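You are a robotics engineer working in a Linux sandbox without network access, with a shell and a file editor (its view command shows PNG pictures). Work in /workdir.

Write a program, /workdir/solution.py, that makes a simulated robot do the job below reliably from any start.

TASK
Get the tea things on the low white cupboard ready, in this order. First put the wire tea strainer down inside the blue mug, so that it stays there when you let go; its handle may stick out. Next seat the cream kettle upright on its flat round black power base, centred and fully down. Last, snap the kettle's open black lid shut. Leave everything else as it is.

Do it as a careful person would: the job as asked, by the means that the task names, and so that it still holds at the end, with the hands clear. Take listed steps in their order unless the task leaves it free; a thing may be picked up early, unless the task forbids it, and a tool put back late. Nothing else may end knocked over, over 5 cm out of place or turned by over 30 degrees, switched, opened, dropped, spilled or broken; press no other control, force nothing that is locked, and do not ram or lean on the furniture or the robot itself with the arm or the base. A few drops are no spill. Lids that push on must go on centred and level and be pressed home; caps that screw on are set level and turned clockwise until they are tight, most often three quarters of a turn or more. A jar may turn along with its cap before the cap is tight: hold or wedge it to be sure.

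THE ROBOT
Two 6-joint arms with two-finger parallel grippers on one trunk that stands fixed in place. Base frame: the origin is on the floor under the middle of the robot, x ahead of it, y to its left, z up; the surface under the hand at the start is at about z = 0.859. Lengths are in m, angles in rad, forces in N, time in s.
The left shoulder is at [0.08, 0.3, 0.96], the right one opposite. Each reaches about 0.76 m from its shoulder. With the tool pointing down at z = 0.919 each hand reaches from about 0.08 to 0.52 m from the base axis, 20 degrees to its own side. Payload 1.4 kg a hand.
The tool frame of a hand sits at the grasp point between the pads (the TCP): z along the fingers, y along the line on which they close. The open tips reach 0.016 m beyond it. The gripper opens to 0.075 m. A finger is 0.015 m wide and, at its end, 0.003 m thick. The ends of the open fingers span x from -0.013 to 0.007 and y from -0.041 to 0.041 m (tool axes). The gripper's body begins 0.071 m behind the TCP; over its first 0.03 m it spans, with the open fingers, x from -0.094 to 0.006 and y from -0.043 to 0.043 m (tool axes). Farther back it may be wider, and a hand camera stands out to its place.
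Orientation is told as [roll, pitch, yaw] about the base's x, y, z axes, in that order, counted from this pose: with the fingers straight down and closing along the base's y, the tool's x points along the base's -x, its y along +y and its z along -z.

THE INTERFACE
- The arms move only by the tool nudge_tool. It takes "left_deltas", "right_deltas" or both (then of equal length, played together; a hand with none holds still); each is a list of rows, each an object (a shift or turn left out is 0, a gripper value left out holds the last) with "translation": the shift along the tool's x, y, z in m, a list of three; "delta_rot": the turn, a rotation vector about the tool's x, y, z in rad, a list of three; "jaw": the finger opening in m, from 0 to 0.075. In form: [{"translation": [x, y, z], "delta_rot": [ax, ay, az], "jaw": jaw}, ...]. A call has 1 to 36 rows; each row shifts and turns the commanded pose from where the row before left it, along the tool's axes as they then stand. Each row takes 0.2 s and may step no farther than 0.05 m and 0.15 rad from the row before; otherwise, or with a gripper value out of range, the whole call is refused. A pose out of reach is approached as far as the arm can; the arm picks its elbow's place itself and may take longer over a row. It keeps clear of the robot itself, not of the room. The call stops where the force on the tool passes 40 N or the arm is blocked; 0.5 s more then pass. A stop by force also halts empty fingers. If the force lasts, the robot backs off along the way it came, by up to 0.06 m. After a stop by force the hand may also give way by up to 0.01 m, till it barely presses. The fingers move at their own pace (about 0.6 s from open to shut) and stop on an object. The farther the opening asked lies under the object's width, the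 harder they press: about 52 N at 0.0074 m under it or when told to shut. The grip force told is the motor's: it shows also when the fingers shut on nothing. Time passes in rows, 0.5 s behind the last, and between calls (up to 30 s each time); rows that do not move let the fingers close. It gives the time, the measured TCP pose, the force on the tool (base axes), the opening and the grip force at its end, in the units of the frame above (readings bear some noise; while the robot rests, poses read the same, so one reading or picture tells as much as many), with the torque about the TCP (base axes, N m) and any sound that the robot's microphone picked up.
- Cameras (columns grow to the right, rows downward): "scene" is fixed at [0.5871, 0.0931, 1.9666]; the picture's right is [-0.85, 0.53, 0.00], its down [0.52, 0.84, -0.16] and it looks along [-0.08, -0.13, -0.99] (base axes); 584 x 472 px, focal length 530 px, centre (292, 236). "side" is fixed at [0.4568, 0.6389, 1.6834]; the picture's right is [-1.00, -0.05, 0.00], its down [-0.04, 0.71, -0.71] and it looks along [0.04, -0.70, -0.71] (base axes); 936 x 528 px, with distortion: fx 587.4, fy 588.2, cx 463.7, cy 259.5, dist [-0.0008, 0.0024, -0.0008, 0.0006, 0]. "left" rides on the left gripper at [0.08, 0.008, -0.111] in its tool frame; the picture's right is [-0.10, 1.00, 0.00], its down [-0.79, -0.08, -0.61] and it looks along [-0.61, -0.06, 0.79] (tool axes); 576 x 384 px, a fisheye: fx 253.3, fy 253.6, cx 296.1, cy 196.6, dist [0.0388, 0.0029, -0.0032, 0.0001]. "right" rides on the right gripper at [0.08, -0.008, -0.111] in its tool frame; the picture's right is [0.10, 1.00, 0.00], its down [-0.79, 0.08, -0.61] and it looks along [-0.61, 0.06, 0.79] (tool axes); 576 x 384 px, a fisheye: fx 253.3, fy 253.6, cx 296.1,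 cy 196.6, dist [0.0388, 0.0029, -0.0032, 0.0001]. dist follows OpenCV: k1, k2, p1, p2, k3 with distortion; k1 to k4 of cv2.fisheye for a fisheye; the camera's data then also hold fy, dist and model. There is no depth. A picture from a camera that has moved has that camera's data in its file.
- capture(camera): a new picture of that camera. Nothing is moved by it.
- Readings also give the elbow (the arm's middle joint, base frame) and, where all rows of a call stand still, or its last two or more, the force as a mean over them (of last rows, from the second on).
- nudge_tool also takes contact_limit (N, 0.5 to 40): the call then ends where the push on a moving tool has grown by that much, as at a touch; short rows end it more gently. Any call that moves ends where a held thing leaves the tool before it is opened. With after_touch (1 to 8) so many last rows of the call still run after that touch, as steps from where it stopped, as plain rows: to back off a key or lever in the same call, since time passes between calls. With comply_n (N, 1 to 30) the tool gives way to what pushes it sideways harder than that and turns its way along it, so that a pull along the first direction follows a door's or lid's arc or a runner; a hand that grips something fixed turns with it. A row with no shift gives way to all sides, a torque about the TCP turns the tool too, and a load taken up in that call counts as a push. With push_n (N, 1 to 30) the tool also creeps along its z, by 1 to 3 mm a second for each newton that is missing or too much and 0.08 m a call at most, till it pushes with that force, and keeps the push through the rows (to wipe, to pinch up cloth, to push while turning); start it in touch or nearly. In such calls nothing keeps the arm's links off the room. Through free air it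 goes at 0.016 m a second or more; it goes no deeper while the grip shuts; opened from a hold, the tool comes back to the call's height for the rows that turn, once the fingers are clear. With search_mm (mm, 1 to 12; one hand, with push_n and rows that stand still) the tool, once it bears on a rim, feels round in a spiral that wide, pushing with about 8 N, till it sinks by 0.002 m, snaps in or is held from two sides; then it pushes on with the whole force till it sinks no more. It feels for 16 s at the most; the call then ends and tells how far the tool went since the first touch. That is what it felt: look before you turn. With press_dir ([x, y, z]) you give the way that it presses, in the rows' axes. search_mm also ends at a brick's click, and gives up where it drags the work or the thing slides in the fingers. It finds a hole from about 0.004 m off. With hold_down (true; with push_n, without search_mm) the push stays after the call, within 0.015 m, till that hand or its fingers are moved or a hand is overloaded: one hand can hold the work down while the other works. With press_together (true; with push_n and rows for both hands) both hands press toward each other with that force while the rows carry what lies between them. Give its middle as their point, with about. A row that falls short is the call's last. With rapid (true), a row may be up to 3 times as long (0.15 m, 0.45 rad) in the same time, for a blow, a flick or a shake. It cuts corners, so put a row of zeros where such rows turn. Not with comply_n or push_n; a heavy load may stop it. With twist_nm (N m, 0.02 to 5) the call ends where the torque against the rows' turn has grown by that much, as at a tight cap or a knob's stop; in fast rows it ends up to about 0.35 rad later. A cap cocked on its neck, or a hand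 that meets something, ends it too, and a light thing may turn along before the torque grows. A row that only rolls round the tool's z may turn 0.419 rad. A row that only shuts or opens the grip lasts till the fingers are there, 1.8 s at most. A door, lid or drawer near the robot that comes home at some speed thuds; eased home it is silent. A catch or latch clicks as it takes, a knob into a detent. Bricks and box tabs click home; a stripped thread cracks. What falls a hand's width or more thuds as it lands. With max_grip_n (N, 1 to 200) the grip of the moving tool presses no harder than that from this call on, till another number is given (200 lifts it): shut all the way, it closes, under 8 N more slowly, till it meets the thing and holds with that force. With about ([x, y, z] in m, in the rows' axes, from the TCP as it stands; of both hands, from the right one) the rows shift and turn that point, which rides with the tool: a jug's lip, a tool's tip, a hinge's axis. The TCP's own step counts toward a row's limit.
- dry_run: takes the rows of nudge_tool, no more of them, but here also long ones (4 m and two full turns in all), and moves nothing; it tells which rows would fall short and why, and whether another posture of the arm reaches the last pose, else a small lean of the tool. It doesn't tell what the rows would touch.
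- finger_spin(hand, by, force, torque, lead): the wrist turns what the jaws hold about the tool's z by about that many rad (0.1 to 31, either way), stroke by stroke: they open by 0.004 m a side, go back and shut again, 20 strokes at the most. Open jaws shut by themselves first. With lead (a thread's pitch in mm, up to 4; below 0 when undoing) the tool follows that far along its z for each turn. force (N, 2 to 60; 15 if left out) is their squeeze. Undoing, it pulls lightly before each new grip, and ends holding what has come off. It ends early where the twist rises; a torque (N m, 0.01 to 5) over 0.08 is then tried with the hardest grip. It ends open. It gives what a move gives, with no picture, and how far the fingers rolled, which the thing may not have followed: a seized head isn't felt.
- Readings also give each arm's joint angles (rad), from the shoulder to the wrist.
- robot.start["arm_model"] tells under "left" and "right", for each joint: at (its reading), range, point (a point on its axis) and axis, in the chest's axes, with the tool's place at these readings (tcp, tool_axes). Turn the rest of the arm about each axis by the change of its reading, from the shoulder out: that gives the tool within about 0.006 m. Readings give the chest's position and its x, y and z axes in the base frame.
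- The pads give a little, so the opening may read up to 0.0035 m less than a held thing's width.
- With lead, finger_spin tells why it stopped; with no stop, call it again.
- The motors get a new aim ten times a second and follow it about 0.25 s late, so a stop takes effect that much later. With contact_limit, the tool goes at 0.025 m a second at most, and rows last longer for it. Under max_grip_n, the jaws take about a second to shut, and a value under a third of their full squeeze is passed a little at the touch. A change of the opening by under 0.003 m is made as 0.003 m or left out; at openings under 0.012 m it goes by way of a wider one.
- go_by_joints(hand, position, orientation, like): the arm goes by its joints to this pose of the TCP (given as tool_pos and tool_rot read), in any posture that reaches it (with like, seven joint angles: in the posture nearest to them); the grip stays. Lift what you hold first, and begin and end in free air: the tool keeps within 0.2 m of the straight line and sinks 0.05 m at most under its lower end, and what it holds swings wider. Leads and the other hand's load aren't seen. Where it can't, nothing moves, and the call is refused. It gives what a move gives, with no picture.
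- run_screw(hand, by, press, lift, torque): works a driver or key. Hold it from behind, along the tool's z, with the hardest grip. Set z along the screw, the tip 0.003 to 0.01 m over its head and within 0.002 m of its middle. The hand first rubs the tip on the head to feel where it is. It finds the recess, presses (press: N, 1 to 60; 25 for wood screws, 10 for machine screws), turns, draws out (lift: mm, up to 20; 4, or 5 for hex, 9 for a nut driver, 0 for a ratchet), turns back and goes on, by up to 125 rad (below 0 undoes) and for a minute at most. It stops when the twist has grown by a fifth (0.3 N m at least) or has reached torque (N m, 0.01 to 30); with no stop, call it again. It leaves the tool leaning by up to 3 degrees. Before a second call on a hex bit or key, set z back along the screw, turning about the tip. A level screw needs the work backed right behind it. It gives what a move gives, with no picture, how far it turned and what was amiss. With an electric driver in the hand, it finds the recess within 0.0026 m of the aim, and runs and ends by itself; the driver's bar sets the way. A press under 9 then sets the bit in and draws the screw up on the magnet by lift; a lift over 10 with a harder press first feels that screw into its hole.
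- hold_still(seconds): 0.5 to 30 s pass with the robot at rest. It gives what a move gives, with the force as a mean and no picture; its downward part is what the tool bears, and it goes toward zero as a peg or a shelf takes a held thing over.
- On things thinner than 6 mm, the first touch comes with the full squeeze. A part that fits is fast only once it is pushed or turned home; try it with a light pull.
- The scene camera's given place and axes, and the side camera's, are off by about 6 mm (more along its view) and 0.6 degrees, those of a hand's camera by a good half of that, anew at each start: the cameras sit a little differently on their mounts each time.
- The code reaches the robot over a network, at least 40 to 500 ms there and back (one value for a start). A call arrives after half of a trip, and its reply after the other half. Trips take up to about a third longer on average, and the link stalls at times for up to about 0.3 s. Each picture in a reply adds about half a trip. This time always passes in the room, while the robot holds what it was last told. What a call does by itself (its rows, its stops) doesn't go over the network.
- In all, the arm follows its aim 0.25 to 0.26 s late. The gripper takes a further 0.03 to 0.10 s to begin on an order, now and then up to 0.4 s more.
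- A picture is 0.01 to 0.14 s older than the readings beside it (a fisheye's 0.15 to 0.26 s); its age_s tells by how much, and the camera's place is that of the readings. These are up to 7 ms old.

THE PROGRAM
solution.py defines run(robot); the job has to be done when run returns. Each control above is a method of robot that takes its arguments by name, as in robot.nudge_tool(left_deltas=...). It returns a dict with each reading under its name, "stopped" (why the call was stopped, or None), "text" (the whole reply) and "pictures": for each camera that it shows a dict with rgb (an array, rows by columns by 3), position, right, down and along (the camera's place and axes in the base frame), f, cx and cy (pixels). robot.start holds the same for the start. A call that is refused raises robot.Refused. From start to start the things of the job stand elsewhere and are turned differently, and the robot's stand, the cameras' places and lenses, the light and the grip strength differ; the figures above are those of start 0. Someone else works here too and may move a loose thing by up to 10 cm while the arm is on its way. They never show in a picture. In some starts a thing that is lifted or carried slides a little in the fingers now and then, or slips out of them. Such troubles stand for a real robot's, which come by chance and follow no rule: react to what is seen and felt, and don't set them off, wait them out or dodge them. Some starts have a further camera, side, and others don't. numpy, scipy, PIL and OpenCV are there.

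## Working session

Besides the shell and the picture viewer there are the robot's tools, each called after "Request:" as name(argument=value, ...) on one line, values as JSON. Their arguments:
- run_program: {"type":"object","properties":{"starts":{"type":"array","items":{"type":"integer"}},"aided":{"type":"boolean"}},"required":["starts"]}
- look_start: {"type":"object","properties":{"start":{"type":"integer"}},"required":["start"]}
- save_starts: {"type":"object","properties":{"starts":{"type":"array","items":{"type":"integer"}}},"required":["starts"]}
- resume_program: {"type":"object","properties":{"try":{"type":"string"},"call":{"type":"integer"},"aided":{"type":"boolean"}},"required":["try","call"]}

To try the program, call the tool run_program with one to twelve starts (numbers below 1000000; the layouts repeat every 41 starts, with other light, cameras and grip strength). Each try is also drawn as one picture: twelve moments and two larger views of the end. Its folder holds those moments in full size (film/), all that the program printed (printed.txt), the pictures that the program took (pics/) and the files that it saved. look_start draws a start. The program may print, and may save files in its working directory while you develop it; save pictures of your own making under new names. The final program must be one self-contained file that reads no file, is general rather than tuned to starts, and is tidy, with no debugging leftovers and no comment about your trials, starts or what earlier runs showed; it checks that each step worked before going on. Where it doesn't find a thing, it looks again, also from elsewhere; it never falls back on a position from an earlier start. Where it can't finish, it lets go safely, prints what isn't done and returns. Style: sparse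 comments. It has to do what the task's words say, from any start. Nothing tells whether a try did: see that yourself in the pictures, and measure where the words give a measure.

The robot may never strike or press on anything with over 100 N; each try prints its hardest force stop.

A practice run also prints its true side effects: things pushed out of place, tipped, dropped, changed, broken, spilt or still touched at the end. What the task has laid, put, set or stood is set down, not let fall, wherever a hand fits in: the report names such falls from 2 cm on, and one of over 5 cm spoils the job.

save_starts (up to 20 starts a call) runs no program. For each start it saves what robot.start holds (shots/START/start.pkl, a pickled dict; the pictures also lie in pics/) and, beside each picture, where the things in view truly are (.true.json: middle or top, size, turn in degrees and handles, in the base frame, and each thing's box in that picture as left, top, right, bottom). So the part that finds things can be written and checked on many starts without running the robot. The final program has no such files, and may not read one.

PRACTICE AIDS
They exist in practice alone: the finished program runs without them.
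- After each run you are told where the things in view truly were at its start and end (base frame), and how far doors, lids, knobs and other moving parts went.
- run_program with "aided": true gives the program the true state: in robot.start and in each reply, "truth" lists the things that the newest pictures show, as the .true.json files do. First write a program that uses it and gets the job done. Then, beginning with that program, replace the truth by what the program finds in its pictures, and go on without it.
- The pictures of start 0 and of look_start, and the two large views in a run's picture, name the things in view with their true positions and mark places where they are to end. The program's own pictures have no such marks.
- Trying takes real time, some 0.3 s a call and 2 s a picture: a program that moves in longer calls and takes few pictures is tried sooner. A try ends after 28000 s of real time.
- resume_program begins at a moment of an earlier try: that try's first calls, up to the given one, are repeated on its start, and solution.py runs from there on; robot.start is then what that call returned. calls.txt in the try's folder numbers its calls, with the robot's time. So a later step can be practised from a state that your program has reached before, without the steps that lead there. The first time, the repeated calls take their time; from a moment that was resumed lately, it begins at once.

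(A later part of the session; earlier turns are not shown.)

```bash
cd /workdir; cat src/e_sight.py
```

```text
# ---------------------------------------------------------------- where everything is

THINGS = ("kettle", "mug", "base", "strainer", "blender")
BLOCKS = ("scene", "left joints", "right joints", "left mount", "right mount", "wobble") + THINGS
BLOCK = {name: slice(6 * i, 6 * i + 6) for i, name in enumerate(BLOCKS)}
DOUBT = {"scene": [0.005, 0.005, 0.009, 0.008, 0.008, 0.008],
         "joints": [0.012, 0.03, 0.04, 0.045, 0.03, 0.05],
         "mount": [0.003, 0.003, 0.005, 0.005, 0.005, 0.005],
         "wobble": [0.0012, 0.0012, 0.0012, 0.004, 0.004, 0.004],
         "kettle": [0.008, 0.008, 0.0004, 0.002, 0.002, 0.08],
         "mug": [0.008, 0.008, 0.0004, 0.002, 0.002, 0.2],
         "base": [0.008, 0.008, 0.0005, 0.003, 0.003, 0.001],
         "strainer": [0.008, 0.008, 0.002, 0.04, 0.02, 0.08],
         "blender": [0.012, 0.012, 0.0004, 0.002, 0.002, 0.004]}
AGREES = {"kettle": 0.42, "mug": 0.28, "base": 0.5, "strainer": 0.5, "blender": 0.45}
LYING = pose([0, 0, 0.033], turn(-0.235 * Y_AXIS))
LIES = [LYING, pose([0, 0, 0.003], turn(np.pi * X_AXIS))]
LIES += [pose([0, 0, 0.0335], turn(-0.185 * Y_AXIS) @ turn(roll * X_AXIS)) for roll in (1.3, -1.3)]
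PROPPED = [pose(0.089 * np.sin(lean) * UP, turn(lean * axis)) for lean in (0.12, 0.24) for axis in circle(1, 0, 8)[0]]
BOWL = circle(0.017, -0.017, 8)[0]
ALL_ROUND = np.arange(-np.pi, np.pi, 0.05)
SEARCH_X, SEARCH_Y = (0.28, 0.86), (-0.56, 0.46)


def small_pose(v):
    return pose(v[..., :3], turn(v[..., 3:]))


def pose_change(A, B):
    D = np.linalg.inv(A) @ B
    return np.concatenate([D[..., :3, 3], turn_of(D[..., :3, :3])], -1)


def yaw_of(T):
    return np.arctan2(T[1, 0], T[0, 0])


def tilt_of(T):
    return np.arccos(np.clip(T[2, 2], -1, 1))


def strainer_in_mug(M, yaw, tilt, side):
    """Poses of the strainer, bowl down, just over the mug's floor; the handle leans along yaw."""
    c, s, side = np.cos(tilt)[..., None], np.sin(tilt)[..., None], np.asarray(side)[..., None]
    x, z = -UP * c - heading(yaw) * s, (UP * s - heading(yaw) * c) * side
    position = M[:3, 3] + UP * (MUG_FLOOR + 0.002 + 0.046 * c) - 0.002 * side * heading(yaw)
    return pose(position, np.stack([x, np.cross(z, x), z], -1))


def strainer_on_rim(M, yaw, tilt):
    """Poses of a strainer that has caught on the mug's rim."""
    c, s = np.cos(tilt)[..., None], np.sin(tilt)[..., None]
    x, z = -UP * c - heading(yaw) * s, UP * s - heading(yaw) * c
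    rim = M[:3, 3] + UP * (MUG_HEIGHT + 0.002) + 0.036 * heading(yaw)
    return pose(rim + x * np.maximum(0.072 / s - 0.047, 0.034), np.stack([x, np.cross(z, x), z], -1))


def kettle_at_rest(flat, base):
    """How a kettle rests at these places: on the cupboard, on the base, or leaning off its rim."""
    away = (flat - base)[..., :3, 3] * [1, 1, 0]
    d = np.linalg.norm(away, axis=-1, keepdims=True)
    lean = np.arcsin(0.023 / np.maximum(d - 0.0115, 0.05)) * (d > 0.085) * (d < 0.166)
    height = np.where(d > 0.085, 0.078 * np.sin(lean), np.where(d < 0.007, SEAT, 0.021))
    return pose(flat[..., :3, 3] + UP * height, turn(np.cross(UP, unit(away)) * lean) @ flat[..., :3, :3])


class Sight:
    """One Kalman filter over the cameras' mounts, the joints' offsets and the poses of the things."""

    def __init__(self):
        self.rng = np.random.default_rng(0)
        self.value = {name: np.zeros(6) if "joints" in name else np.eye(4) for name in BLOCKS if name not in THINGS}
        self.cov = np.diag(np.concatenate([DOUBT[name.split()[-1]] for name in BLOCKS]) ** 2)
        self.holder = {}
        self.joints, self.jaw = {}, {}
        self.lid = LID_OPEN

    def read(self, reply):
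        for hand in SIDE:
            self.joints[hand] = inverse(hand, read_pose(reply, hand))[0]
            self.jaw[hand] = reply[hand + "_gripper_width"]

    def posture(self, hand):
        return self.joints[hand] + self.value[hand + " joints"]

    def tool(self, hand):
        return forward(hand, self.posture(hand))[0]

    def where(self, name):
        return self.tool(self.holder[name]) @ self.value[name] if name in self.holder else self.value[name]

    def loosen(self, name, doubt, pivot=(0, 0, 0)):
        link = np.eye(6)
        link[:3, 3:] = np.cross(pivot, np.eye(3)).T
        self.cov[BLOCK[name], BLOCK[name]] += link @ np.diag(np.square(doubt)) @ link.T

    def put(self, name, T, doubt=None, holder=None):
        self.value[name] = T
        self.holder.pop(name, None)
        if holder:
            self.holder[name] = holder
        self.cov[BLOCK[name]], self.cov[:, BLOCK[name]] = 0, 0
        self.loosen(name, DOUBT[name] if doubt is None else doubt)

    def hand_over(self, name, holder, doubt):
        """From now on the thing rides with that hand, or with none."""
        T = self.where(name)
        self.put(name, np.linalg.inv(self.tool(holder)) @ T if holder else T, doubt, holder)

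    def forget(self, name):
        self.value.pop(name, None)
        self.holder.pop(name, None)

    def state(self):
        return dict(self.value), self.cov.copy()

    def restore(self, state):
        self.value, self.cov = dict(state[0]), state[1].copy()

    def frames(self, camera, picture, x):
        """Poses of the camera, the tools and the things for changes x of the state."""
        def block(name):
            return self.value[name] @ small_pose(x[..., BLOCK[name]])

        poses = {h: forward(h, self.posture(h) + x[..., BLOCK[h + " joints"]])[0] for h in SIDE}
        if camera in SIDE:
            poses[camera] = poses[camera] @ block("wobble")
            poses["camera"] = poses[camera] @ picture.pose @ block(camera + " mount")
        else:
            poses["camera"] = picture.pose @ block("scene")
        for name in THINGS:
            if name in self.value:
                poses[name] = poses[self.holder[name]] @ block(name) if name in self.holder else block(name)
        return poses

    def now(self, camera, picture):
        return self.frames(camera, picture, np.zeros(len(self.cov)))

    def prepare(self, camera, picture):
        """Ties a hand's picture to its tool and masks the robot."""
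        if camera in SIDE:
            picture.pose = np.linalg.inv(forward(camera, self.joints[camera])[0]) @ picture.pose
        poses = self.now(camera, picture)
        seen_from = np.linalg.inv(poses["camera"])
        for hand in SIDE:
            if hand == camera:
                for hull in gripper_hulls(self.jaw[hand]):
                    picture.cover(place(seen_from @ poses[hand], hull), 4)
            else:
                centres, radii = robot_balls(hand, self.posture(hand), self.jaw[hand])
                picture.cover_balls(place(seen_from, centres), radii + 0.002)

    def unhidden(self, picture, poses, points, name):
        """Which points on a thing the camera sees."""
        eye = poses["camera"][:3, 3]
        keep = picture.free[picture.cell(picture.pixels(place(np.linalg.inv(poses["camera"]), points)))] > 0
        far = np.linalg.norm(eye - points, axis=1, keepdims=True)
        rays = points[:, None] + ((eye - points) / far)[:, None] * np.minimum(np.arange(0.012, 0.42, 0.011), far)[..., None]
        for part in ("kettle", "kettle handle", "kettle lid", "mug", "blender") + ("strainer",) * ("strainer" in self.holder):
            owner = part.split()[0]
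            if owner not in poses or (part == "kettle lid" and self.lid < 1) or (owner == name != "kettle"):
                continue
            gap = from_part(part, (rays - poses[owner][:3, 3]) @ poses[owner][:3, :3]).min(1)
            keep &= gap > (-0.007 if owner == name else 0.001)
        return keep

    def in_view(self, picture, poses, name):
        """The part of a thing's outline that nothing hides, and what share of it that is."""
        T = poses[name]
        on_base = "base" in poses and np.linalg.norm((T - poses["base"])[:2, 3]) < 0.012
        table = outline(name, spot(np.linalg.inv(T), poses["camera"][:3, 3]), self.lid, on_base)
        keep = self.unhidden(picture, poses, place(T, table[:, :3]), name)
        return table[keep], keep.mean()

    def agreement(self, picture, poses, name):
        """Share of the visible outline that lies on edges, and the share that is visible."""
        table, share = self.in_view(picture, poses, name)
        if len(table) < 8:
            return 0.0, 0.0
        uv, normal = picture.project(np.linalg.inv(poses["camera"]) @ poses[name], table)
        offset, clear = picture.nearest_edges(uv, normal, table[:, 9], 2)
        return float(np.mean(clear * (np.abs(offset) < (1.8 if picture.fisheye else 1.2)))), share

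    def rough_fit(self, camera, picture, names):
        """The change of state that brings the outlines near to the edges, by sampling."""
        poses = self.now(camera, picture)
        tables = {name: self.in_view(picture, poses, name)[0] for name in names}
        tables = {name: table[::1 + len(table) // 70] for name, table in tables.items() if len(table) >= 8}
        values, vectors = np.linalg.eigh(self.cov)
        root = vectors * np.sqrt(np.maximum(values, 0))
        best = np.zeros((1, len(root)))
        for width, spread, count in ((1.2, 6, 1500), (0.5, 4, 900), (0.25, 2, 700), (0.12, 1, 500)) if tables else ():
            draws = best[self.rng.integers(len(best), size=count)] + width * self.rng.normal(size=(count, len(root))) @ root.T
            draws = np.vstack([best, draws, np.zeros(len(root))])
            poses = self.frames(camera, picture, draws)
            seen_from = np.linalg.inv(poses["camera"])
            merit = sum(len(t) * picture.support(seen_from @ poses[name], t, spread) for name, t in tables.items())
            best = draws[np.argsort(-merit)[:8]]
        return best[0]

    def fit(self, camera, picture, names, x):
        """Iterated Kalman update from the change x; gives the new change and covariance."""
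        n = len(x)
        prior = np.linalg.inv(self.cov + 1e-12 * np.eye(n))
        information = prior
        for reach in (5, 4, 3, 3, 2, 2) if picture.fisheye else (3, 3, 2, 2, 1.5):
            probes = self.frames(camera, picture, x + 1e-5 * np.vstack([np.zeros(n), np.eye(n)]))
            poses = {name: T[0] for name, T in probes.items()}
            information, pull = prior.copy(), -prior @ x
            for name in names:
                table = self.in_view(picture, poses, name)[0]
                if len(table) < 8:
                    continue
                seen = np.linalg.inv(probes["camera"]) @ probes[name]
                link = pose_change(seen[0], seen[1:]).T / 1e-5
                uv, normal = picture.project(seen[0], table)
                offset, clear = picture.nearest_edges(uv, normal, table[:, 9], reach)
                weight = clear / (1 + (2.5 * offset / reach) ** 2)
                nudged = picture.pixels(place(seen[0] @ small_pose(1e-5 * np.eye(6)), table[:, :3]))
                J = ((nudged - uv) * normal).sum(-1).T / 1e-5
                H = J.T @ (J * weight[:, None])
                # The shapes are known to about half a millimetre, however many points agree.
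                trust = np.linalg.inv(np.eye(6) + H @ np.diag(np.square([4e-4] * 3 + [3e-3] * 3)))
                information += link.T @ trust @ H @ link
                pull += link.T @ trust @ J.T @ (weight * offset)
            x = x + np.linalg.solve(information, pull)
        cov = np.linalg.inv(information)
        return x, (cov + cov.T) / 2

    def best_fit(self, camera, picture, names):
        """Merit, change of state, covariance and verdict of the best of a few fits."""
        fits, tries = [], 4 if self.holder.get("strainer") == camera else 1
        for start in [np.zeros(len(self.cov))] + [self.rough_fit(camera, picture, names) for _ in range(tries)]:
            x, cov = self.fit(camera, picture, names, start)
            poses = self.frames(camera, picture, x)
            verdict = {name: self.agreement(picture, poses, name) for name in names}
            surprise = x @ np.linalg.solve(self.cov + 1e-12 * np.eye(len(x)), x)
            merit = sum((good - AGREES[name]) * share for name, (good, share) in verdict.items())
            fits.append((merit - 0.002 * surprise, x, cov, verdict))
        return max(fits, key=lambda f: f[0])

    def update(self, camera, picture, names, lid_may_drop=False):
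        """Takes in a picture; tells for each thing how well it agrees and how much of it is in view."""
        names = [name for name in names if name in self.value]
        best = self.best_fit(camera, picture, names)
        if lid_may_drop and "kettle" in names and best[3]["kettle"][0] < 0.72:
            lid, self.lid = self.lid, LID_AJAR if self.lid > 0.5 else LID_OPEN
            flipped = self.best_fit(camera, picture, names)
            if flipped[3]["kettle"][0] > max(best[3]["kettle"][0] + 0.1, 0.55):
                best = flipped
            else:
                self.lid = lid
        _, x, self.cov, verdict = best
        self.apply(x)
        return verdict

    def apply(self, x):
        for name in self.value:
            change = x[BLOCK[name]]
            self.value[name] = self.value[name] + change if "joints" in name else self.value[name] @ small_pose(change)
        self.put("wobble", np.eye(4))

    def lid_is_up(self, camera, picture):
        poses = self.now(camera, picture)
        K = np.linalg.inv(poses["camera"]) @ poses["kettle"]
        return picture.support(K[None], lid_outline(np.linalg.inv(K)[:3, 3], LID_OPEN), 1, 0.5)[0] > 0.5

    def bowl_merit(self, picture, poses, S):
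        """The strainer's bowl has to show as mesh, all the more edge-on, and to lie on a free spot of the cupboard."""
        mesh = picture.mesh_share(place(np.linalg.inv(poses["camera"]) @ S, BOWL))
        free = S[..., 0, 3] > poses["blender"][0, 3] + CUPBOARD_FRONT + 0.01 if "blender" in poses else True
        for name in {"kettle", "mug", "blender"}.intersection(poses):
            free &= from_part(name, spot(np.linalg.inv(poses[name]) @ S, BOWL.mean(0))) > 0.005
        return free * np.where(np.abs(S[..., 2, 2]) > 0.7, 0.4 + 0.7 * mesh, mesh)

    def merit(self, picture, poses, name, T):
        table, share = self.in_view(picture, {**poses, name: T}, name)
        if len(table) < 8:
            return 0.25
        seen = np.linalg.inv(poses["camera"]) @ T
        good = (self.agreement(picture, {**poses, name: T}, name)[0] + picture.support(seen[None], table, 2)[0]) / 2
        if name == "base" or (name == "blender" and not picture.fisheye):
            good *= 0.4 + 0.6 * picture.dark_share(place(seen, circle(0.05, SEAT if name == "base" else 0.356)[0]))
        if name == "strainer":
            good *= self.bowl_merit(picture, poses, T)
        return good * share + 0.25 * (1 - share)

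    def polish(self, picture, poses, name, lie, flat, spin):
        """Shifts and turns a thing on the cupboard until its outline lies best."""
        seen_from = np.linalg.inv(poses["camera"])
        for width, spread in ((1.0, 2), (0.4, 1), (0.15, 1)):
            table = self.in_view(picture, {**poses, name: lie(flat)}, name)[0]
            if len(table) < 8:
                break
            d = self.rng.normal(size=(200, 3)) * width * [0.005, 0.005, spin]
            draws = pose(flat[:3, 3] + d * [1, 1, 0], turn(d[:, 2:] * UP) @ flat[:3, :3])
            flat = draws[picture.support(seen_from @ lie(draws), table, spread).argmax()]
        return lie(flat)

    def find_mug_handle(self, picture, poses, T):
        eye, seen_from = poses["camera"][:3, 3], np.linalg.inv(poses["camera"])
        draws = T @ pose(np.zeros(3), turn(ALL_ROUND[:, None] * UP))
        merits = []
        for draw in draws:
            table = mug_handle_outline(spot(np.linalg.inv(draw), eye))
            merits.append(len(table) and len(table) * (picture.support((seen_from @ draw)[None], table, 1, 0.35)[0] - 0.35))
        return draws[np.argmax(merits)]

    def search(self, camera, picture, name, lie):
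        """Merit and pose of the best place for a thing; lie turns places on the cupboard into its poses."""
        poses = self.now(camera, picture)
        seen_from, eye = np.linalg.inv(poses["camera"]), poses["camera"][:3, 3]
        turns = [0.0] if name in ("base", "blender") else np.arange(-np.pi, np.pi, np.pi / (6 if name == "mug" else 18))
        step, cell = 0.008, 0.2 if len(turns) > 1 else 0.064
        found = []
        for x0 in np.arange(*SEARCH_X, cell):
            for y0 in np.arange(*SEARCH_Y, cell):
                grid = np.mgrid[x0:min(x0 + cell, SEARCH_X[1]):step, y0:min(y0 + cell, SEARCH_Y[1]):step, 0:1].reshape(3, -1).T
                for yaw in turns:
                    flats = shifted(standing(0, 0, yaw), grid)
                    table = outline(name, spot(np.linalg.inv(lie(standing(*grid.mean(0)[:2], yaw))), eye), self.lid)
                    if name == "blender":
                        table = table[table[:, 9] == DARK]
                    merit = picture.support(seen_from @ lie(flats), table[::1 + len(table) // 45], 3)
                    if name == "strainer":
                        merit *= self.bowl_merit(picture, poses, lie(flats))
                    found.append((merit.max(), flats[merit.argmax()]))
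        found.sort(key=lambda f: -f[0])
        best, tried = (0.0, None), []
        for _, flat in found:
            if any(np.abs(pose_change(flat, other) / ([0.03] * 3 + [0.5] * 3)).max() < 1 for other in tried):
                continue
            tried.append(flat)
            T = self.polish(picture, poses, name, lie, flat, 0.09 * (len(turns) > 1))
            best = max(best, (self.merit(picture, poses, name, T), T), key=lambda b: b[0])
            if len(tried) >= 10:
                break
        if name == "mug" and best[1] is not None:
            T = self.find_mug_handle(picture, poses, best[1])
            best = self.merit(picture, poses, name, T), T
        return best

    def search_kettle(self, camera, picture):
        """As search, for a kettle that may stand on its base and whose lid may have dropped."""
        found = []
        for self.lid in (LID_OPEN, LID_AJAR):
            found.append((*self.search(camera, picture, "kettle", lambda T: kettle_at_rest(T, self.value["base"])), self.lid))
        merit, T, self.lid = max(found, key=lambda f: f[0])
        return merit, T

    def match_handle(self, views, draws):
        """Merit and pose of the strainer, near one of the draws, whose handle fits these pictures best."""
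        handle = np.vstack(strainer_outline(UP)[1:])
        handle = handle[handle[:, 0] < -0.06]
        cameras = [(picture, np.linalg.inv(self.now(camera, picture)["camera"])) for camera, picture in views.items()]
        for spread, width in ((3, 1.0), (2, 0.6), (1, 0.3), (1, 0.0)):
            merits = np.array([picture.support(seen_from @ draws, handle, spread) for picture, seen_from in cameras])
            merits = (merits.mean(0) + merits.max(0)) / 2
            best = draws[np.argsort(-merits)[:12]]
            steps = width * self.rng.normal(size=(60, 12, 6)) * [0.003, 0.002, 0.002, 0.15, 0.025, 0.025]
            draws = np.vstack([best, *best @ small_pose(steps)])
        return merits.max(), best[0]

    def search_at_mug(self, views):
        """The best fits for a strainer that stands in the mug, and for one that has caught on its rim."""
        M = self.value["mug"]
        return (self.match_handle(views, strainer_in_mug(M, *combinations(ALL_ROUND, np.arange(0.42, 0.63, 0.04), 1))),
                self.match_handle(views, strainer_on_rim(M, *combinations(ALL_ROUND, np.arange(1.2, 1.7, 0.06)))))

    def search_strainer(self, camera, picture):
        """As search, for a strainer that may lie any way up."""
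        return max((self.search(camera, picture, "strainer", lambda T: T @ lie) for lie in LIES), key=lambda f: f[0])

    def choose_lie(self, camera, picture, eye, name, lies, doubt=None):
        """From eye, far above, a thing looks the same in all these lies; a near view tells which it is."""
        T, fits = self.value[name], []
        for lie in lies:
            x, y, _ = T[:3, 3] + (eye - T[:3, 3]) * (TABLE + lie[2, 3] - T[2, 3]) / (eye[2] - T[2, 3])
            self.put(name, standing(x, y, yaw_of(T)) @ lie, doubt)
            fits.append((self.best_fit(camera, picture, THINGS)[0], self.value[name]))
        self.put(name, max(fits, key=lambda f: f[0])[1], doubt)

    def mesh_in_mug(self, picture):
        """Whether the mesh's speckle fills the mug's mouth in the view from above; None if that is hidden."""
        poses = self.now("scene", picture)
        mouth = place(poses["mug"], np.vstack([circle(r, 0.09, int(3000 * r))[0] for r in np.arange(0.004, 0.029, 0.003)]))
        mouth = mouth[self.unhidden(picture, poses, mouth, "mug")]
        return None if len(mouth) < 150 else bool(picture.mesh_share(place(np.linalg.inv(poses["camera"]), mouth)) > 0.55)

    def cord_across_base(self, picture):
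        """Whether an even ridge of light or shade runs across the base's dish in the view from above."""
        poses = self.now("scene", picture)
        grid = np.stack(np.meshgrid(*[np.arange(-100, 100)] * 2, [25]), -1).reshape(-1, 3) / 1000
        points, seen = place(poses["base"], grid), np.hypot(grid[:, 0], grid[:, 1]) < 0.068
        seen[seen] = self.unhidden(picture, poses, points[seen], "base")
        uv = picture.pixels(place(np.linalg.inv(poses["camera"]), points)).reshape(200, 200, 2)
        dish = cv2.remap(picture.light, uv.astype(np.float32), None, cv2.INTER_LINEAR)
        angle, offset, shift, bend = (v[:, None] for v in combinations(np.arange(0, np.pi, 0.06), np.arange(-45, 46, 1.5),
                                                                       [-20, 0, 20], [-0.007, 0, 0.007]))
        along = np.linspace(-28, 28, 24)

        def read(layer, aside):
            at = np.complex64((shift + along + 1j * (offset + aside + bend * along**2)) * np.exp(1j * angle) + 100 + 100j)
            return cv2.remap(layer, at.real.copy(), at.imag.copy(), cv2.INTER_LINEAR)

        ridge = read(dish, 5) + read(dish, -5) - 2 * read(dish, 0)
        ridge = ridge[read(np.float32(seen).reshape(200, 200), 0).min(1) > 0.99]
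        return bool(np.any(np.abs(ridge.mean(1)) > 1.55 * (ridge.std(1) + 0.06)))
```

```bash
cd /workdir; cat src/f_body.py src/g_look.py src/k_job.py src/z_run.py
```

```text
# ---------------------------------------------------------------- moving

STIFFNESS = np.array([80.0, 80.0, 80.0, 10.0, 10.0, 10.0])
SLACK = np.array([0.0025, 0.007, 0.006, 0.005, 0.005, 0.005])
SLACK_PER_NEWTON = np.array([0.0001, 0.0011, 0.0005, 0.0007, 0.0, 0.0])
FLEX_PER_NEWTON = np.array([0.0, 0.0004, 0.0007, 0.0009, 0.0, 0.0])  # The readings don't show this.
HOME = {hand: pose([0.3, 0.42 * side, 1.12], tool_axes(0.3 * side, 0.9)) for hand, side in SIDE.items()}


class Trouble(Exception):
    pass


class Lost(Trouble):
    """Something isn't as expected, and a new look may put that right."""


def other(hand):
    return "left" if hand == "right" else "right"


def sag(hand, q, point):
    """How far each joint gives for a newton that hangs at a point of the tool."""
    heights = spot(forward(hand, q[..., None, :] + 1e-4 * np.eye(7, 6))[0], point)[..., 2]
    return (heights[..., :6] - heights[..., 6:]) / 1e-4 / STIFFNESS


class Arms:
    """Moves the arms to true poses, allowing for the offsets, the sag and the friction of the joints."""

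    def __init__(self, robot):
        self.robot, self.sight, self.room = robot, Sight(), Room()
        self.rng = np.random.default_rng(1)
        self.aim = {hand: read_pose(robot.start, hand) for hand in SIDE}
        self.way = {hand: np.zeros(6) for hand in SIDE}
        self.load = dict.fromkeys(SIDE)
        self.clicks = 0
        self.take(robot.start)

    def take(self, reply):
        self.reply = reply
        self.clicks += "heard: click" in reply.get("text", "")
        self.sight.read(reply)

    def tool(self, hand):
        return self.sight.tool(hand)

    def lag(self, hand):
        return inverse(hand, self.aim[hand])[0] - self.sight.joints[hand]

    def command(self, hand, q):
        """Sets the joints' aim outright. Unlike rows, this allows the wide lag of a loaded arm."""
        T = forward(hand, np.clip(q, Q_LOW + 0.005, Q_HIGH - 0.005))[0]
        angles = Rotation.from_matrix(T[:3, :3] @ FINGERS_DOWN).as_euler("xyz")
        self.take(self.robot.go_by_joints(hand=hand, position=T[:3, 3].tolist(), orientation=angles.tolist(),
                                          like=list(self.reply[hand + "_joint angles"])))
        self.aim[hand], self.way[hand] = T, np.zeros(6)
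        return self.reply["stopped"]

    def follow(self, hand, postures, jaw=None, step=0.03, angle=0.1, **options):
        """Goes through the postures; tells why it stopped early, if it did."""
        sight = self.sight
        before = q = sight.joints[hand]
        way = self.way[hand]
        lag = np.clip(self.lag(hand) - SLACK * way, -0.03, 0.03)
        aims = []
        for wanted in postures - sight.value[hand + " joints"]:
            way = np.where(np.abs(wanted - q) > 7e-4, np.sign(wanted - q), way)
            aims.append(np.clip(wanted + lag + SLACK * way, Q_LOW, Q_HIGH))
            q = wanted
        poses, path = forward(hand, np.array(aims))[0], [self.aim[hand]]
        for i, T in enumerate(poses):
            if i + 1 == len(poses) or len(between(path[-1], poses[i + 1], step, angle)) > 1:
                path += list(between(path[-1], T, step, angle))
        rows = rows_along(path[0], path[1:])
        if jaw is not None:
            rows[0]["jaw"] = jaw
        for i in range(0, len(rows), 36):
            self.take(self.robot.nudge_tool(**{hand + "_deltas": rows[i:i + 36]}, **options))
            stopped = self.reply["stopped"] or ("out of reach" in self.reply["text"] and "out of reach")
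            if stopped:
                self.command(hand, sight.joints[hand])
                return stopped
        stuck = (np.abs(sight.joints[hand] - before) < 4e-4) & (np.abs(q - before) > 7e-4)
        self.aim[hand], self.way[hand] = path[-1], np.where(stuck, 0.4 * way, way)
        return None

    def slide(self, hand, *poses, step=0.015, angle=0.06, **options):
        poses = [self.tool(hand), *poses]
        postures, margin = inverse(hand, np.concatenate([between(A, B, 0.01, 0.05) for A, B in zip(poses, poses[1:])]))
        if margin.min() < -0.1:
            raise Lost(f"the {hand} hand can't go straight to {poses[-1][:3, 3].round(3)}")
        return self.follow(hand, postures, step=step, angle=angle, **options)

    def settle(self, hand, T, within=0.001, point=(0, 0, 0), tries=4):
        """Goes until a point that rides with the tool is where the pose T puts it; tells how far it is off."""
        for attempt in range(tries + 1):
            now = self.tool(hand)
            miss = np.linalg.norm(spot(now, point) - spot(T, point))
            there = miss < within and np.linalg.norm(pose_change(now, T)[3:]) < 0.01 + 4 * within
            if there or attempt == tries or self.slide(hand, T):
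                return miss

    def grip(self, hand, jaw, **options):
        self.take(self.robot.nudge_tool(**{hand + "_deltas": [{"jaw": jaw}]}, **options))
        return self.sight.jaw[hand]

    def furnish(self, hand):
        """Brings the room up to date for moves of this hand."""
        sight, room = self.sight, self.room
        room.things = {name: sight.where(name) for name in THINGS if name in sight.value and sight.holder.get(name) != hand}
        if "blender" in room.things:
            room.front, room.wall = room.things["blender"][0, 3] + np.array([CUPBOARD_FRONT, CUPBOARD_BACK])
        room.bars = []
        return room

    def ease(self, hand, poses, jaw, room_wanted=0.02, **contacts):
        """For many tool poses: 1 with room to spare round the arm and in its joints, 0 with none."""
        q, margin = inverse(hand, poses)
        offset = self.sight.value[hand + " joints"]
        margin = np.minimum(margin + 0.05, np.minimum(q - offset - Q_LOW, Q_HIGH - q + offset).min(-1))
        result = np.minimum(np.minimum(margin / 0.2, (q[..., 2] - offset[2] - Q_LOW[2]) / 0.4), 1)
        reached = result > 0
        gap = self.room.clearance(hand, q[reached], jaw, **contacts)
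        result[reached] = np.minimum(result[reached], gap / room_wanted)
        return result

    def travel(self, hand, T, jaw=None, want=0.03, step=0.04, angle=0.13):
        room, width = self.furnish(hand), max(self.sight.jaw[hand], jaw or 0)
        tool, (shoulder, elbow, knuckle, wrist, _) = forward(other(hand), self.sight.posture(other(hand)))
        room.bars = [(shoulder, elbow, 0.05), (elbow, knuckle, 0.05), (wrist, tool[:3, 3], 0.1)]
        goal, margin = inverse(hand, T)
        for room_wanted in (want, 0.5 * want) if margin > -0.05 else ():
            path = find_way(lambda q: room.clearance(hand, q, width, self.load[hand]),
                            self.sight.posture(hand), goal, self.rng, room_wanted)
            if path is not None:
                stopped = self.follow(hand, path, jaw, step, angle)
                if stopped:
                    raise Lost(f"the {hand} hand was stopped: {stopped}")
                return
        raise Lost(f"no free way for the {hand} hand")

    def go_home(self, hand):
        if np.linalg.norm(pose_change(self.tool(hand), HOME[hand])[:3]) > 0.04:
            self.travel(hand, HOME[hand])
# ---------------------------------------------------------------- looking

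FOUND = {"kettle": 0.42, "mug": 0.38, "base": 0.42, "strainer": 0.55, "blender": 0.33}
LOOKOUTS = (("right", pose([0.33, -0.2, 1.1], tool_axes(0.0, 1.1))), ("left", pose([0.33, 0.22, 1.1], tool_axes(-0.3, 1.1))))


class Watcher(Arms):
    def __init__(self, robot):
        super().__init__(robot)
        self.verdict, self.last = {}, {}
        self.doubted, self.handled, self.watched = set(THINGS), set(), set(THINGS)
        self.fitted = dict.fromkeys(SIDE, np.zeros(6))

    def picture(self, camera):
        sight = self.sight
        if camera in SIDE:
            self.take(self.robot.hold_still(seconds=0.5))
            # The joints' offsets change with the posture.
            change = np.abs(sight.joints[camera] - self.fitted[camera]).max()
            sight.loosen(camera + " joints", min(change, 1.0) * np.array([0.004, 0.01, 0.012, 0.015, 0.012, 0.012]))
            self.fitted[camera] = sight.joints[camera]
        picture = Picture(self.robot.capture(camera=camera)["pictures"][camera])
        sight.prepare(camera, picture)
        self.last[camera] = picture
        return picture

    def take_in(self, camera, picture):
        """Fits what is known to a picture. What isn't where it was is marked as doubted."""
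        sight = self.sight
        for name in THINGS:
            if name not in sight.holder:
                sight.loosen(name, [0.0005, 0.0005, 0, 0, 0, 0.003])
        before, names, widened = sight.state(), [name for name in THINGS if name in self.watched - self.doubted], set()
        while True:
            self.verdict = sight.update(camera, picture, names, "kettle" in self.handled)
            odd = set()
            for name, (good, share) in self.verdict.items():
                least = 0.72 if name == "kettle" and sight.holder.get(name) == camera else AGREES[name]
                if good < (least + 0.1 * (name not in widened)) * np.interp(share, [0.08, 0.3], [0, 1]):
                    odd.add(name)
            if not odd:
                return
            names = [name for name in names if name not in odd & widened]
            self.doubted |= {name for name in odd & widened if sight.holder.get(name, camera) == camera}
            widened |= odd
            sight.restore(before)
            for name in widened.intersection(names):
                sight.loosen(name, [0.008, 0.008, 0.008, 0.05, 0.2, 0.05] if name in sight.holder else DOUBT[name])

    def look(self, camera, *needed):
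        self.take_in(camera, self.picture(camera))
        for name in needed:
            if name in self.doubted:
                raise Lost(f"the {name} isn't where it was")

    def vantage(self, hand, near, *names):
        """A free pose close to near from which the hand's camera sees these things well."""
        sight, picture = self.sight, self.last.get(hand) or self.picture(hand)
        self.furnish(hand)
        poses, best = sight.now(hand, picture), (-9.0, near)
        for width in (1.0, 0.5, 0.25):
            d = self.rng.normal(size=(400, 6)) * self.rng.uniform(0.3, 1.3, (400, 1)) * width
            draws = pose(best[1][:3, 3] + 0.08 * d[:, :3], best[1][:3, :3] @ turn(0.45 * d[:, 3:]))
            for T in draws[self.ease(hand, draws, sight.jaw[hand], 0.03, load=self.load[hand]) > 0.8][:60]:
                move = T @ np.linalg.inv(poses[hand])
                there = {name: move @ P if name == "camera" or sight.holder.get(name) == hand else P for name, P in poses.items()}
                merit = min(2 * min(sight.in_view(picture, there, name)[1], 0.85)
                            - np.linalg.norm((there["camera"] - there[name])[:3, 3]) for name in names)
                merit -= 0.25 * np.linalg.norm(inverse(hand, T)[0] - inverse(hand, near)[0])
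                best = max(best, (merit, T), key=lambda b: b[0])
        return best[1]

    def seek(self, camera):
        """Searches a new picture for all that is doubted."""
        sight, picture = self.sight, self.picture(camera)
        self.take_in(camera, picture)
        for name in ("kettle", "blender", "base", "mug", "strainer"):
            if name not in self.doubted & self.watched or name in sight.holder:
                continue
            doubt = np.array(DOUBT[name])
            if name in self.handled:
                merit, T = (sight.search_kettle if name == "kettle" else sight.search_strainer)(camera, picture)
                doubt = np.maximum(doubt, [0, 0, 0.003, 0.04 if name == "kettle" else 0.1, 0.04, 0])
            else:
                merit, T = sight.search(camera, picture, name, lambda T: T @ LYING if name == "strainer" else T)
            if merit > FOUND[name] + 0.1 * (name == "strainer" and camera in SIDE):
                sight.put(name, T, doubt)
                self.doubted.discard(name)
        self.take_in(camera, picture)

    def find(self, *needed):
        """Makes sure of these things: from above, then with the arms out of the way, then from nearer by."""
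        for attempt in range(3 + len(LOOKOUTS)):
            if not self.doubted.intersection(needed):
                return
            camera = "scene"
            if attempt == 1:
                for hand in SIDE:
                    if self.load[hand] is None:
                        self.go_home(hand)
            elif 2 <= attempt < 2 + len(LOOKOUTS):
                camera, lookout = LOOKOUTS[attempt - 2]
                if self.load[camera] is not None:
                    continue
                self.travel(camera, lookout)
            self.seek(camera)
            if camera in SIDE:
                self.go_home(camera)
        if self.doubted.intersection(needed):
            raise Lost(f"can't find the {' or the '.join(self.doubted.intersection(needed))}")
# ---------------------------------------------------------------- the whole job


class Job(LidJob):
    def get_ready(self):
        self.seek("scene")
        for hand in SIDE:
            self.slide(hand, shifted(self.tool(hand), 0.07 * UP), step=0.03)
            self.go_home(hand)
        self.seek("scene")

    def stand_clear(self):
        """Sets down whatever is still held and takes the hands away."""
        for hand in SIDE:
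            for clear_up in (self.empty_hand, self.go_home):
                try:
                    clear_up(hand)
                except (Trouble, self.robot.Refused) as reason:
                    print(f"While clearing the {hand} hand: {reason}.")

    def empty_hand(self, hand):
        if self.sight.holder.get("kettle") == hand:
            self.set_kettle_down(hand)
        if self.sight.holder.get("strainer") == hand:
            self.lay_strainer(hand)

    def check_result(self):
        self.stand_clear()
        self.look("scene")
        self.find("kettle", "base", "mug")
        if self.sight.mesh_in_mug(self.last["scene"]) is False:
            raise Trouble("the strainer doesn't show in the mug any more")
        if not self.kettle_is_seated(1.4):
            raise Trouble("the kettle doesn't look seated any more")
def run(robot):
    job = Job(robot)
    steps = [("looking round", job.get_ready), ("strainer in the mug", job.put_strainer_in_mug),
             ("kettle on its base", job.put_kettle_on_base), ("lid shut", job.shut_lid), ("last check", job.check_result)]
    try:
        while steps:
            steps[0][1]()
            print(f"Done: {steps.pop(0)[0]}.")
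    except (Trouble, robot.Refused) as reason:
        job.stand_clear()
        print(f"Stopped: {reason}. Not done: {', '.join(name for name, _ in steps)}.")
```

```bash
cd /workdir; cat dev/devlib.py dev/exp11.py dev/build.sh dev/load.py dev/ed.py dev/sum.sh dev/vs.py; cat dev/exp17.py
```

```text
import pickle,sys,time
sys.path.insert(0,'/workdir/dev')
from common import things_to_truth
np.set_printoptions(precision=3,suppress=True,linewidth=200)
COUNT=[0]; LOG=[]
def draw(sight,camera,pic,tag=''):
    im=(255*(pic.data['rgb']/255.)**0.7).astype('u1'); poses=sight.now(camera,pic)
    for n in THINGS:
        if n not in poses: continue
        t=sight.in_view(pic,poses,n)[0]
        if len(t)<2: continue
        uv,nn=pic.project(np.linalg.inv(poses['camera'])@poses[n],t); d,q=pic.nearest_edges(uv,nn,t[:,9],2)
        for u,dd,qq in zip(uv,d,q): cv2.circle(im,tuple(np.round(u).astype(int)),1,(0,255,0) if qq>0.3 and abs(dd)<1.3 else (255,0,0),-1)
    im=im[::-1,::-1].copy() if pic.fisheye else im
    cv2.putText(im,f'{COUNT[0]} {tag}',(5,20),0,0.6,(255,255,0),2); cv2.imwrite(f'v{COUNT[0]:02d}.jpg',im[...,::-1])
def caller():
    f=sys._getframe(2)
    while f.f_code.co_name in ('look','take_in','check_strainer','check_kettle','_ti','seek'): f=f.f_back
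    return f.f_code.co_name
def seat(B):
    if 'kettle' in B.sight.value and 'base' in B.sight.value and hasattr(B,'seating'):
        o,a,l=B.seating()
        if o<0.02: return [f'seat {o*1e3:.1f} {a*1e3:.1f} {l*57.3:.1f}']
    return []
_take_in=Watcher.take_in
def _ti(self,camera,pic):
    pre=(self.sight.state(),dict(self.sight.holder),dict(self.sight.joints),dict(self.sight.jaw),self.sight.lid,set(self.doubted))
    _take_in(self,camera,pic); COUNT[0]+=1; tag=caller(); draw(self.sight,camera,pic,tag)
    pickle.dump((camera,pic.data,pre),open(f'p{COUNT[0]:02d}.pkl','wb'))
    if not(camera=='scene' and tag=='carry' and not self.doubted) and tag!='get_ready' or (self.doubted and COUNT[0]>1): print(COUNT[0],f"t{self.reply['t']:.0f}",camera[0],tag[:14],' '.join(f'{n[:2]}{g*100:.0f}/{s*10:.0f}' for n,(g,s) in self.verdict.items() if s>0.05 and (g<AGREES[n]+0.12 or n in self.sight.holder or (n=='base' and s<0.6))),*(['DOUBT',*self.doubted] if self.doubted else []),*[f'j{self.sight.jaw[h]*1e3:.1f} in{(self.sight.value[n][:3,3]*1e3).round().astype(int)}'+(f' z{(self.sight.where(n)[2,3]-TABLE)*1e3:.0f} W{self.weight:.1f}' if n=='kettle' else '') for n,h in self.sight.holder.items()],*seat(self))
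Watcher.take_in=_ti
def tell(B,*names,camera='scene'):
    for t in B.robot.capture(camera=camera).get('truth',[]):
        if t['name'] in names and 'top' not in t: print('   TRUE',t['name'],t.get('centre'),'yaw',t.get('yaw'),'tilt',t.get('tilt'),t.get('foot_top_z'),t.get('now') or '')
_take=Arms.take
def _tk(self,r):
    _take(self,r)
    extra=[l for l in r.get('text','').split('\n') if l and not l.startswith(('t:','left_','right_','chest','truth','stops so far','left joints','right joints','taken'))]
    if r.get('stopped') or extra: print('  !!',(' | '.join(extra) or r.get('stopped'))[:110 if 'out of reach' not in r.get('text','') else 400],*([self.reply[h+'_joint angles'] for h in SIDE] if 'out of reach' in r.get('text','') else []))
Arms.take=_tk
def pad(): print(' '*3000+'.')

def resume(cls,robot,run):
    st,aim,way,fitted,joints=pickle.load(open(f'/workdir/runs/{run}/state.pkl','rb'))[:5]
    r=dict(robot.start); 
    class R:
        Refused=robot.Refused
        def __getattr__(s,k): return getattr(robot,k)
    R.start=robot.hold_still(seconds=0.5); B=cls(R()); B.sight.restore(st); B.aim,B.way,B.fitted=aim,way,fitted
    B.doubted=set(); B.handled={'kettle'}; return B
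def lid_truth(B):
    th=B.robot.capture(camera='scene').get('truth',[])
    return [(t.get('now') if t['name']!='kettle' else (t['centre'],t['yaw'],t['tilt'])) for t in th if t['name'] in('kettle lid','kettle')]

_pick=StrainerJob.pick_strainer
def _pk(self,hand,way): print('   pinch',hand,way.round(2)); return _pick(self,hand,way)
StrainerJob.pick_strainer=_pk
_cmd=Arms.command
def _cm(self,hand,q):
    r=_cmd(self,hand,q); f=sys._getframe(1)
    if f.f_code.co_name=='press_lid' and 'click' in self.reply['text']: print('   latch at',f.f_locals['force'],'reach',f.f_locals['reach'])
    return r
Arms.command=_cm
def take_over(robot,run,k,handled=('strainer',)):
    camera,data,pre=pickle.load(open(f'/workdir/runs/{run}/p{k:02d}.pkl','rb'))
    class R:
        Refused=robot.Refused
        def __getattr__(s,k): return getattr(robot,k)
    R.start=robot.hold_still(seconds=0.5); B=Job(R()); S=B.sight; S.restore(pre[0]); S.holder=pre[1]; S.lid=pre[4]; B.doubted=set(pre[5]); B.handled=set(handled)
    for h in SIDE: B.command(h,S.joints[h])
    return B

for _n in ('put_strainer_in_mug','put_kettle_on_base','shut_lid'):
    def _wrap(f,n):
        def g(B):
            f(B); S=B.sight; pickle.dump((S.state(),B.aim,B.way,B.fitted,S.joints),open(f'state_{n[:5]}.pkl','wb')); print('==',n,f"t{B.reply['t']:.0f}")
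        return g
    setattr(Job,_n,_wrap(getattr(Job,_n),_n))
_run=run
def run(robot):
    try: _run(robot)
    finally: pad()
#!/bin/bash
# usage: build.sh [experiment file]
cd /workdir
if [ -n "$1" ]; then cat src/[a-z]_*.py dev/devlib.py "$1" > solution.py; else python - <<'P'
import glob
open('/workdir/solution.py','w').write('\n\n'.join(open(f).read().strip('\n')+'\n' for f in sorted(glob.glob('/workdir/src/[a-z]_*.py'))))
P
fi
python -m py_compile solution.py
import sys,time; sys.path[:0]=['/workdir/dev']
from common import *
for _f in sorted(glob.glob('/workdir/src/[a-y]_*.py')): exec(compile(open(_f).read(),_f,'exec'))
def draw(sight,camera,pic,k=1.5,names=None):
    im=cv2.resize((255*(pic.data['rgb']/255.)**0.7).astype('u1'),None,fx=k,fy=k,interpolation=cv2.INTER_CUBIC); poses=sight.now(camera,pic)
    for n in names or THINGS:
        if n not in poses: continue
        t=sight.in_view(pic,poses,n)[0]
        if len(t)<2: continue
        uv,nn=pic.project(np.linalg.inv(poses['camera'])@poses[n],t); d,q=pic.nearest_edges(uv,nn,t[:,9],2)
        for u,dd,qq in zip(uv,d,q): cv2.circle(im,tuple(np.round((u+0.5)*k-0.5).astype(int)),1,(0,255,0) if qq>0.3 and abs(dd)<1.3 else (255,0,0),-1)
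    return im[::-1,::-1].copy() if pic.fisheye else im
def sheet(ims,nc,out='/tmp/m1.png'):
    H=max(i.shape[0] for i in ims);W=max(i.shape[1] for i in ims); M=np.zeros((-(-len(ims)//nc)*H,nc*W,3),'u1')
    for k,i in enumerate(ims): M[k//nc*H:k//nc*H+i.shape[0],k%nc*W:k%nc*W+i.shape[1]]=i
    cv2.imwrite(out,M[...,::-1])
def true_pose(tr,n):
    T=standing(*tr[n]); return T@pose([0.045,0,0],np.eye(3))@LYING if n=='strainer' else T
def replay(run,k):
    camera,data,pre=pickle.load(open(sorted(glob.glob(f'/workdir/runs/{run}*'),key=len)[0]+f'/p{k:02d}.pkl','rb'))
    S=Sight(); S.restore(pre[0]); S.holder,S.joints,S.jaw,S.lid=pre[1:5]; p=Picture(data); S.prepare(camera,p); S.doubted=pre[5]
    return S,camera,p
def rectify(S,camera,p,T,xs,ys,px=0.00025):
    X,Y=np.meshgrid(np.arange(*xs,px),np.arange(*ys,px)); P=np.stack([X,Y,0*X],-1).reshape(-1,3)
    uv=p.pixels(place(np.linalg.inv(S.now(camera,p)['camera'])@T,P)).reshape(X.shape+(2,)).astype('f4')
    return cv2.remap((255*(p.data['rgb']/255.)**0.7).astype('u1'),uv,None,cv2.INTER_CUBIC)
class Fake:
    def __init__(s,st): s.start=st
def rejob(run,k,cls=None):
    S,c,p=replay(run,k); S.update(c,p,[n for n in THINGS if n not in S.doubted]); B=(cls or Job)(Fake(load_start(0))); B.sight=S; B.doubted=set(); B.last[c]=p
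    for n,h in S.holder.items(): B.load[h]=balls_in_tool(S.value[n],STRAINER_BALLS if n=='strainer' else KETTLE_BALLS)
    return B
def parts(B,hand,q,jaw,load=None):
    c,r=robot_balls(hand,q,jaw,load); allp=("kettle","kettle handle","kettle lid","mug","base","strainer","blender"); o={}
    g=B.room.distance(c,allp+('table',))-r; o['room']=(round(g.min(),3),int(g.argmin())); o['table']=round((c[:,2]-r-TABLE).min(),3)
    for n in allp:
        T=B.room.things.get(n.split()[0])
        if T is not None:
            g=from_part(n,(c-T[:3,3])@T[:3,:3])-r
            if g.min()<0.03: o[n]=(round(g.min(),3),int(g.argmin()))
    return {k:(tuple(map(float,v)) if type(v)==tuple else float(v)) for k,v in o.items()}
def sub(f,a,b,n=1):
    f='/workdir/'+f if '/' in f else __import__('glob').glob(f'/workdir/src/{f}_*.py')[0]
    s=open(f).read(); assert s.count(a)==n,(f,a,s.count(a)); open(f,'w').write(s.replace(a,b))
def swap(f,start,end,new):
    f='/workdir/'+f if '/' in f else __import__('glob').glob(f'/workdir/src/{f}_*.py')[0]
    s=open(f).read(); i=s.index(start); j=s.index(end,i+1) if end else len(s); open(f,'w').write(s[:i]+new+s[j:])
#!/bin/bash
for d in /workdir/runs/$1*/; do echo "== $(basename $d)"; grep -v '^$' $d/printed.txt | grep -E 'Trying|Stopped|While|!!|TROUBLE|DONE|latch|pinch|DOUBT|^==|Error|Trace|note' | grep -v 'heard: click$' | cut -c1-${2:-120}; done
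import sys,glob,cv2,numpy as np
d=sorted(glob.glob('/workdir/runs/'+sys.argv[1]+'*'),key=len)[0]; fs=sorted(glob.glob(d+'/v*.jpg'),key=lambda f:int(f.split('/v')[-1][:-4]))
if len(sys.argv)>2: fs=[f'{d}/v{int(k):02d}.jpg' for k in sys.argv[2:]]
ims=[cv2.imread(f) for f in fs]; ims=[cv2.resize(i,(int(i.shape[1]*384/i.shape[0]),384),interpolation=cv2.INTER_AREA) if i.shape[0]!=384 else i for i in ims]
nc=3 if len(ims)>4 else 2; H=384;W=max(i.shape[1] for i in ims); M=np.zeros((-(-len(ims)//nc)*H,nc*W,3),'u1')
for k,i in enumerate(ims): M[k//nc*H:k//nc*H+i.shape[0],k%nc*W:k%nc*W+i.shape[1]]=i
cv2.imwrite('/tmp/m1.png',M)
def tr(B,tag):
    th={}
    for cam in ('scene','right','side'):
        try: r=B.robot.capture(camera=cam); th.update({t['name']+('T' if 'top' in t else ''):t for t in r.get('truth',[])})
        except Exception: continue
        if cam!='scene':
            COUNT[0]+=1; im=r['pictures'][cam]['rgb']
            if cam=='side':
                p=Picture(r['pictures'][cam]); uv=p.pixels(spot(np.linalg.inv(p.pose),B.sight.where('mug')[:3,3]+0.1*UP)); im=cv2.warpAffine(im,np.float32([[3,0,288-3*uv[0]],[0,3,192-3*uv[1]]]),(576,384),flags=cv2.INTER_CUBIC)
            else: im=im[::-1,::-1]
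            cv2.imwrite(f'v{COUNT[0]:02d}.jpg',im[...,::-1])
    S=B.sight.where('strainer'); t=th.get('tea strainer',{})
    print(tag,'est mid',spot(S,[-0.045,0,-0.013]).round(4),'true',t.get('centre'),t.get('yaw'),t.get('tilt'),'mug',th.get('mugT',{}).get('top'),'F',B.reply['right_force'])
def run(robot):
    B=take_over(robot,'043_start36',14); S=B.sight; hand='right'; B.load[hand]=balls_in_tool(S.value['strainer'],STRAINER_BALLS); B.look(hand); way=(0.358,0.55,1)
    def tool_at(h): return shifted(strainer_in_mug(S.where("mug"), *way), UP * h) @ np.linalg.inv(S.value["strainer"])
    ring=S.value['strainer'][:3,3]; tr(B,'0.12')
    for height, within, tries in ((0.095, 0.001, 4), (0.08,0.0015,1),(0.06, 0.0015, 2), (0.03, 0.002, 1), (0.0, 0.002, 2)):
        miss=B.settle(hand,tool_at(height),within,ring,tries); print(height,((spot(B.tool(hand),ring)-spot(tool_at(height),ring))*1e3).round(1)); tr(B,'  ')
        if miss>0.012: break
    pad()
```

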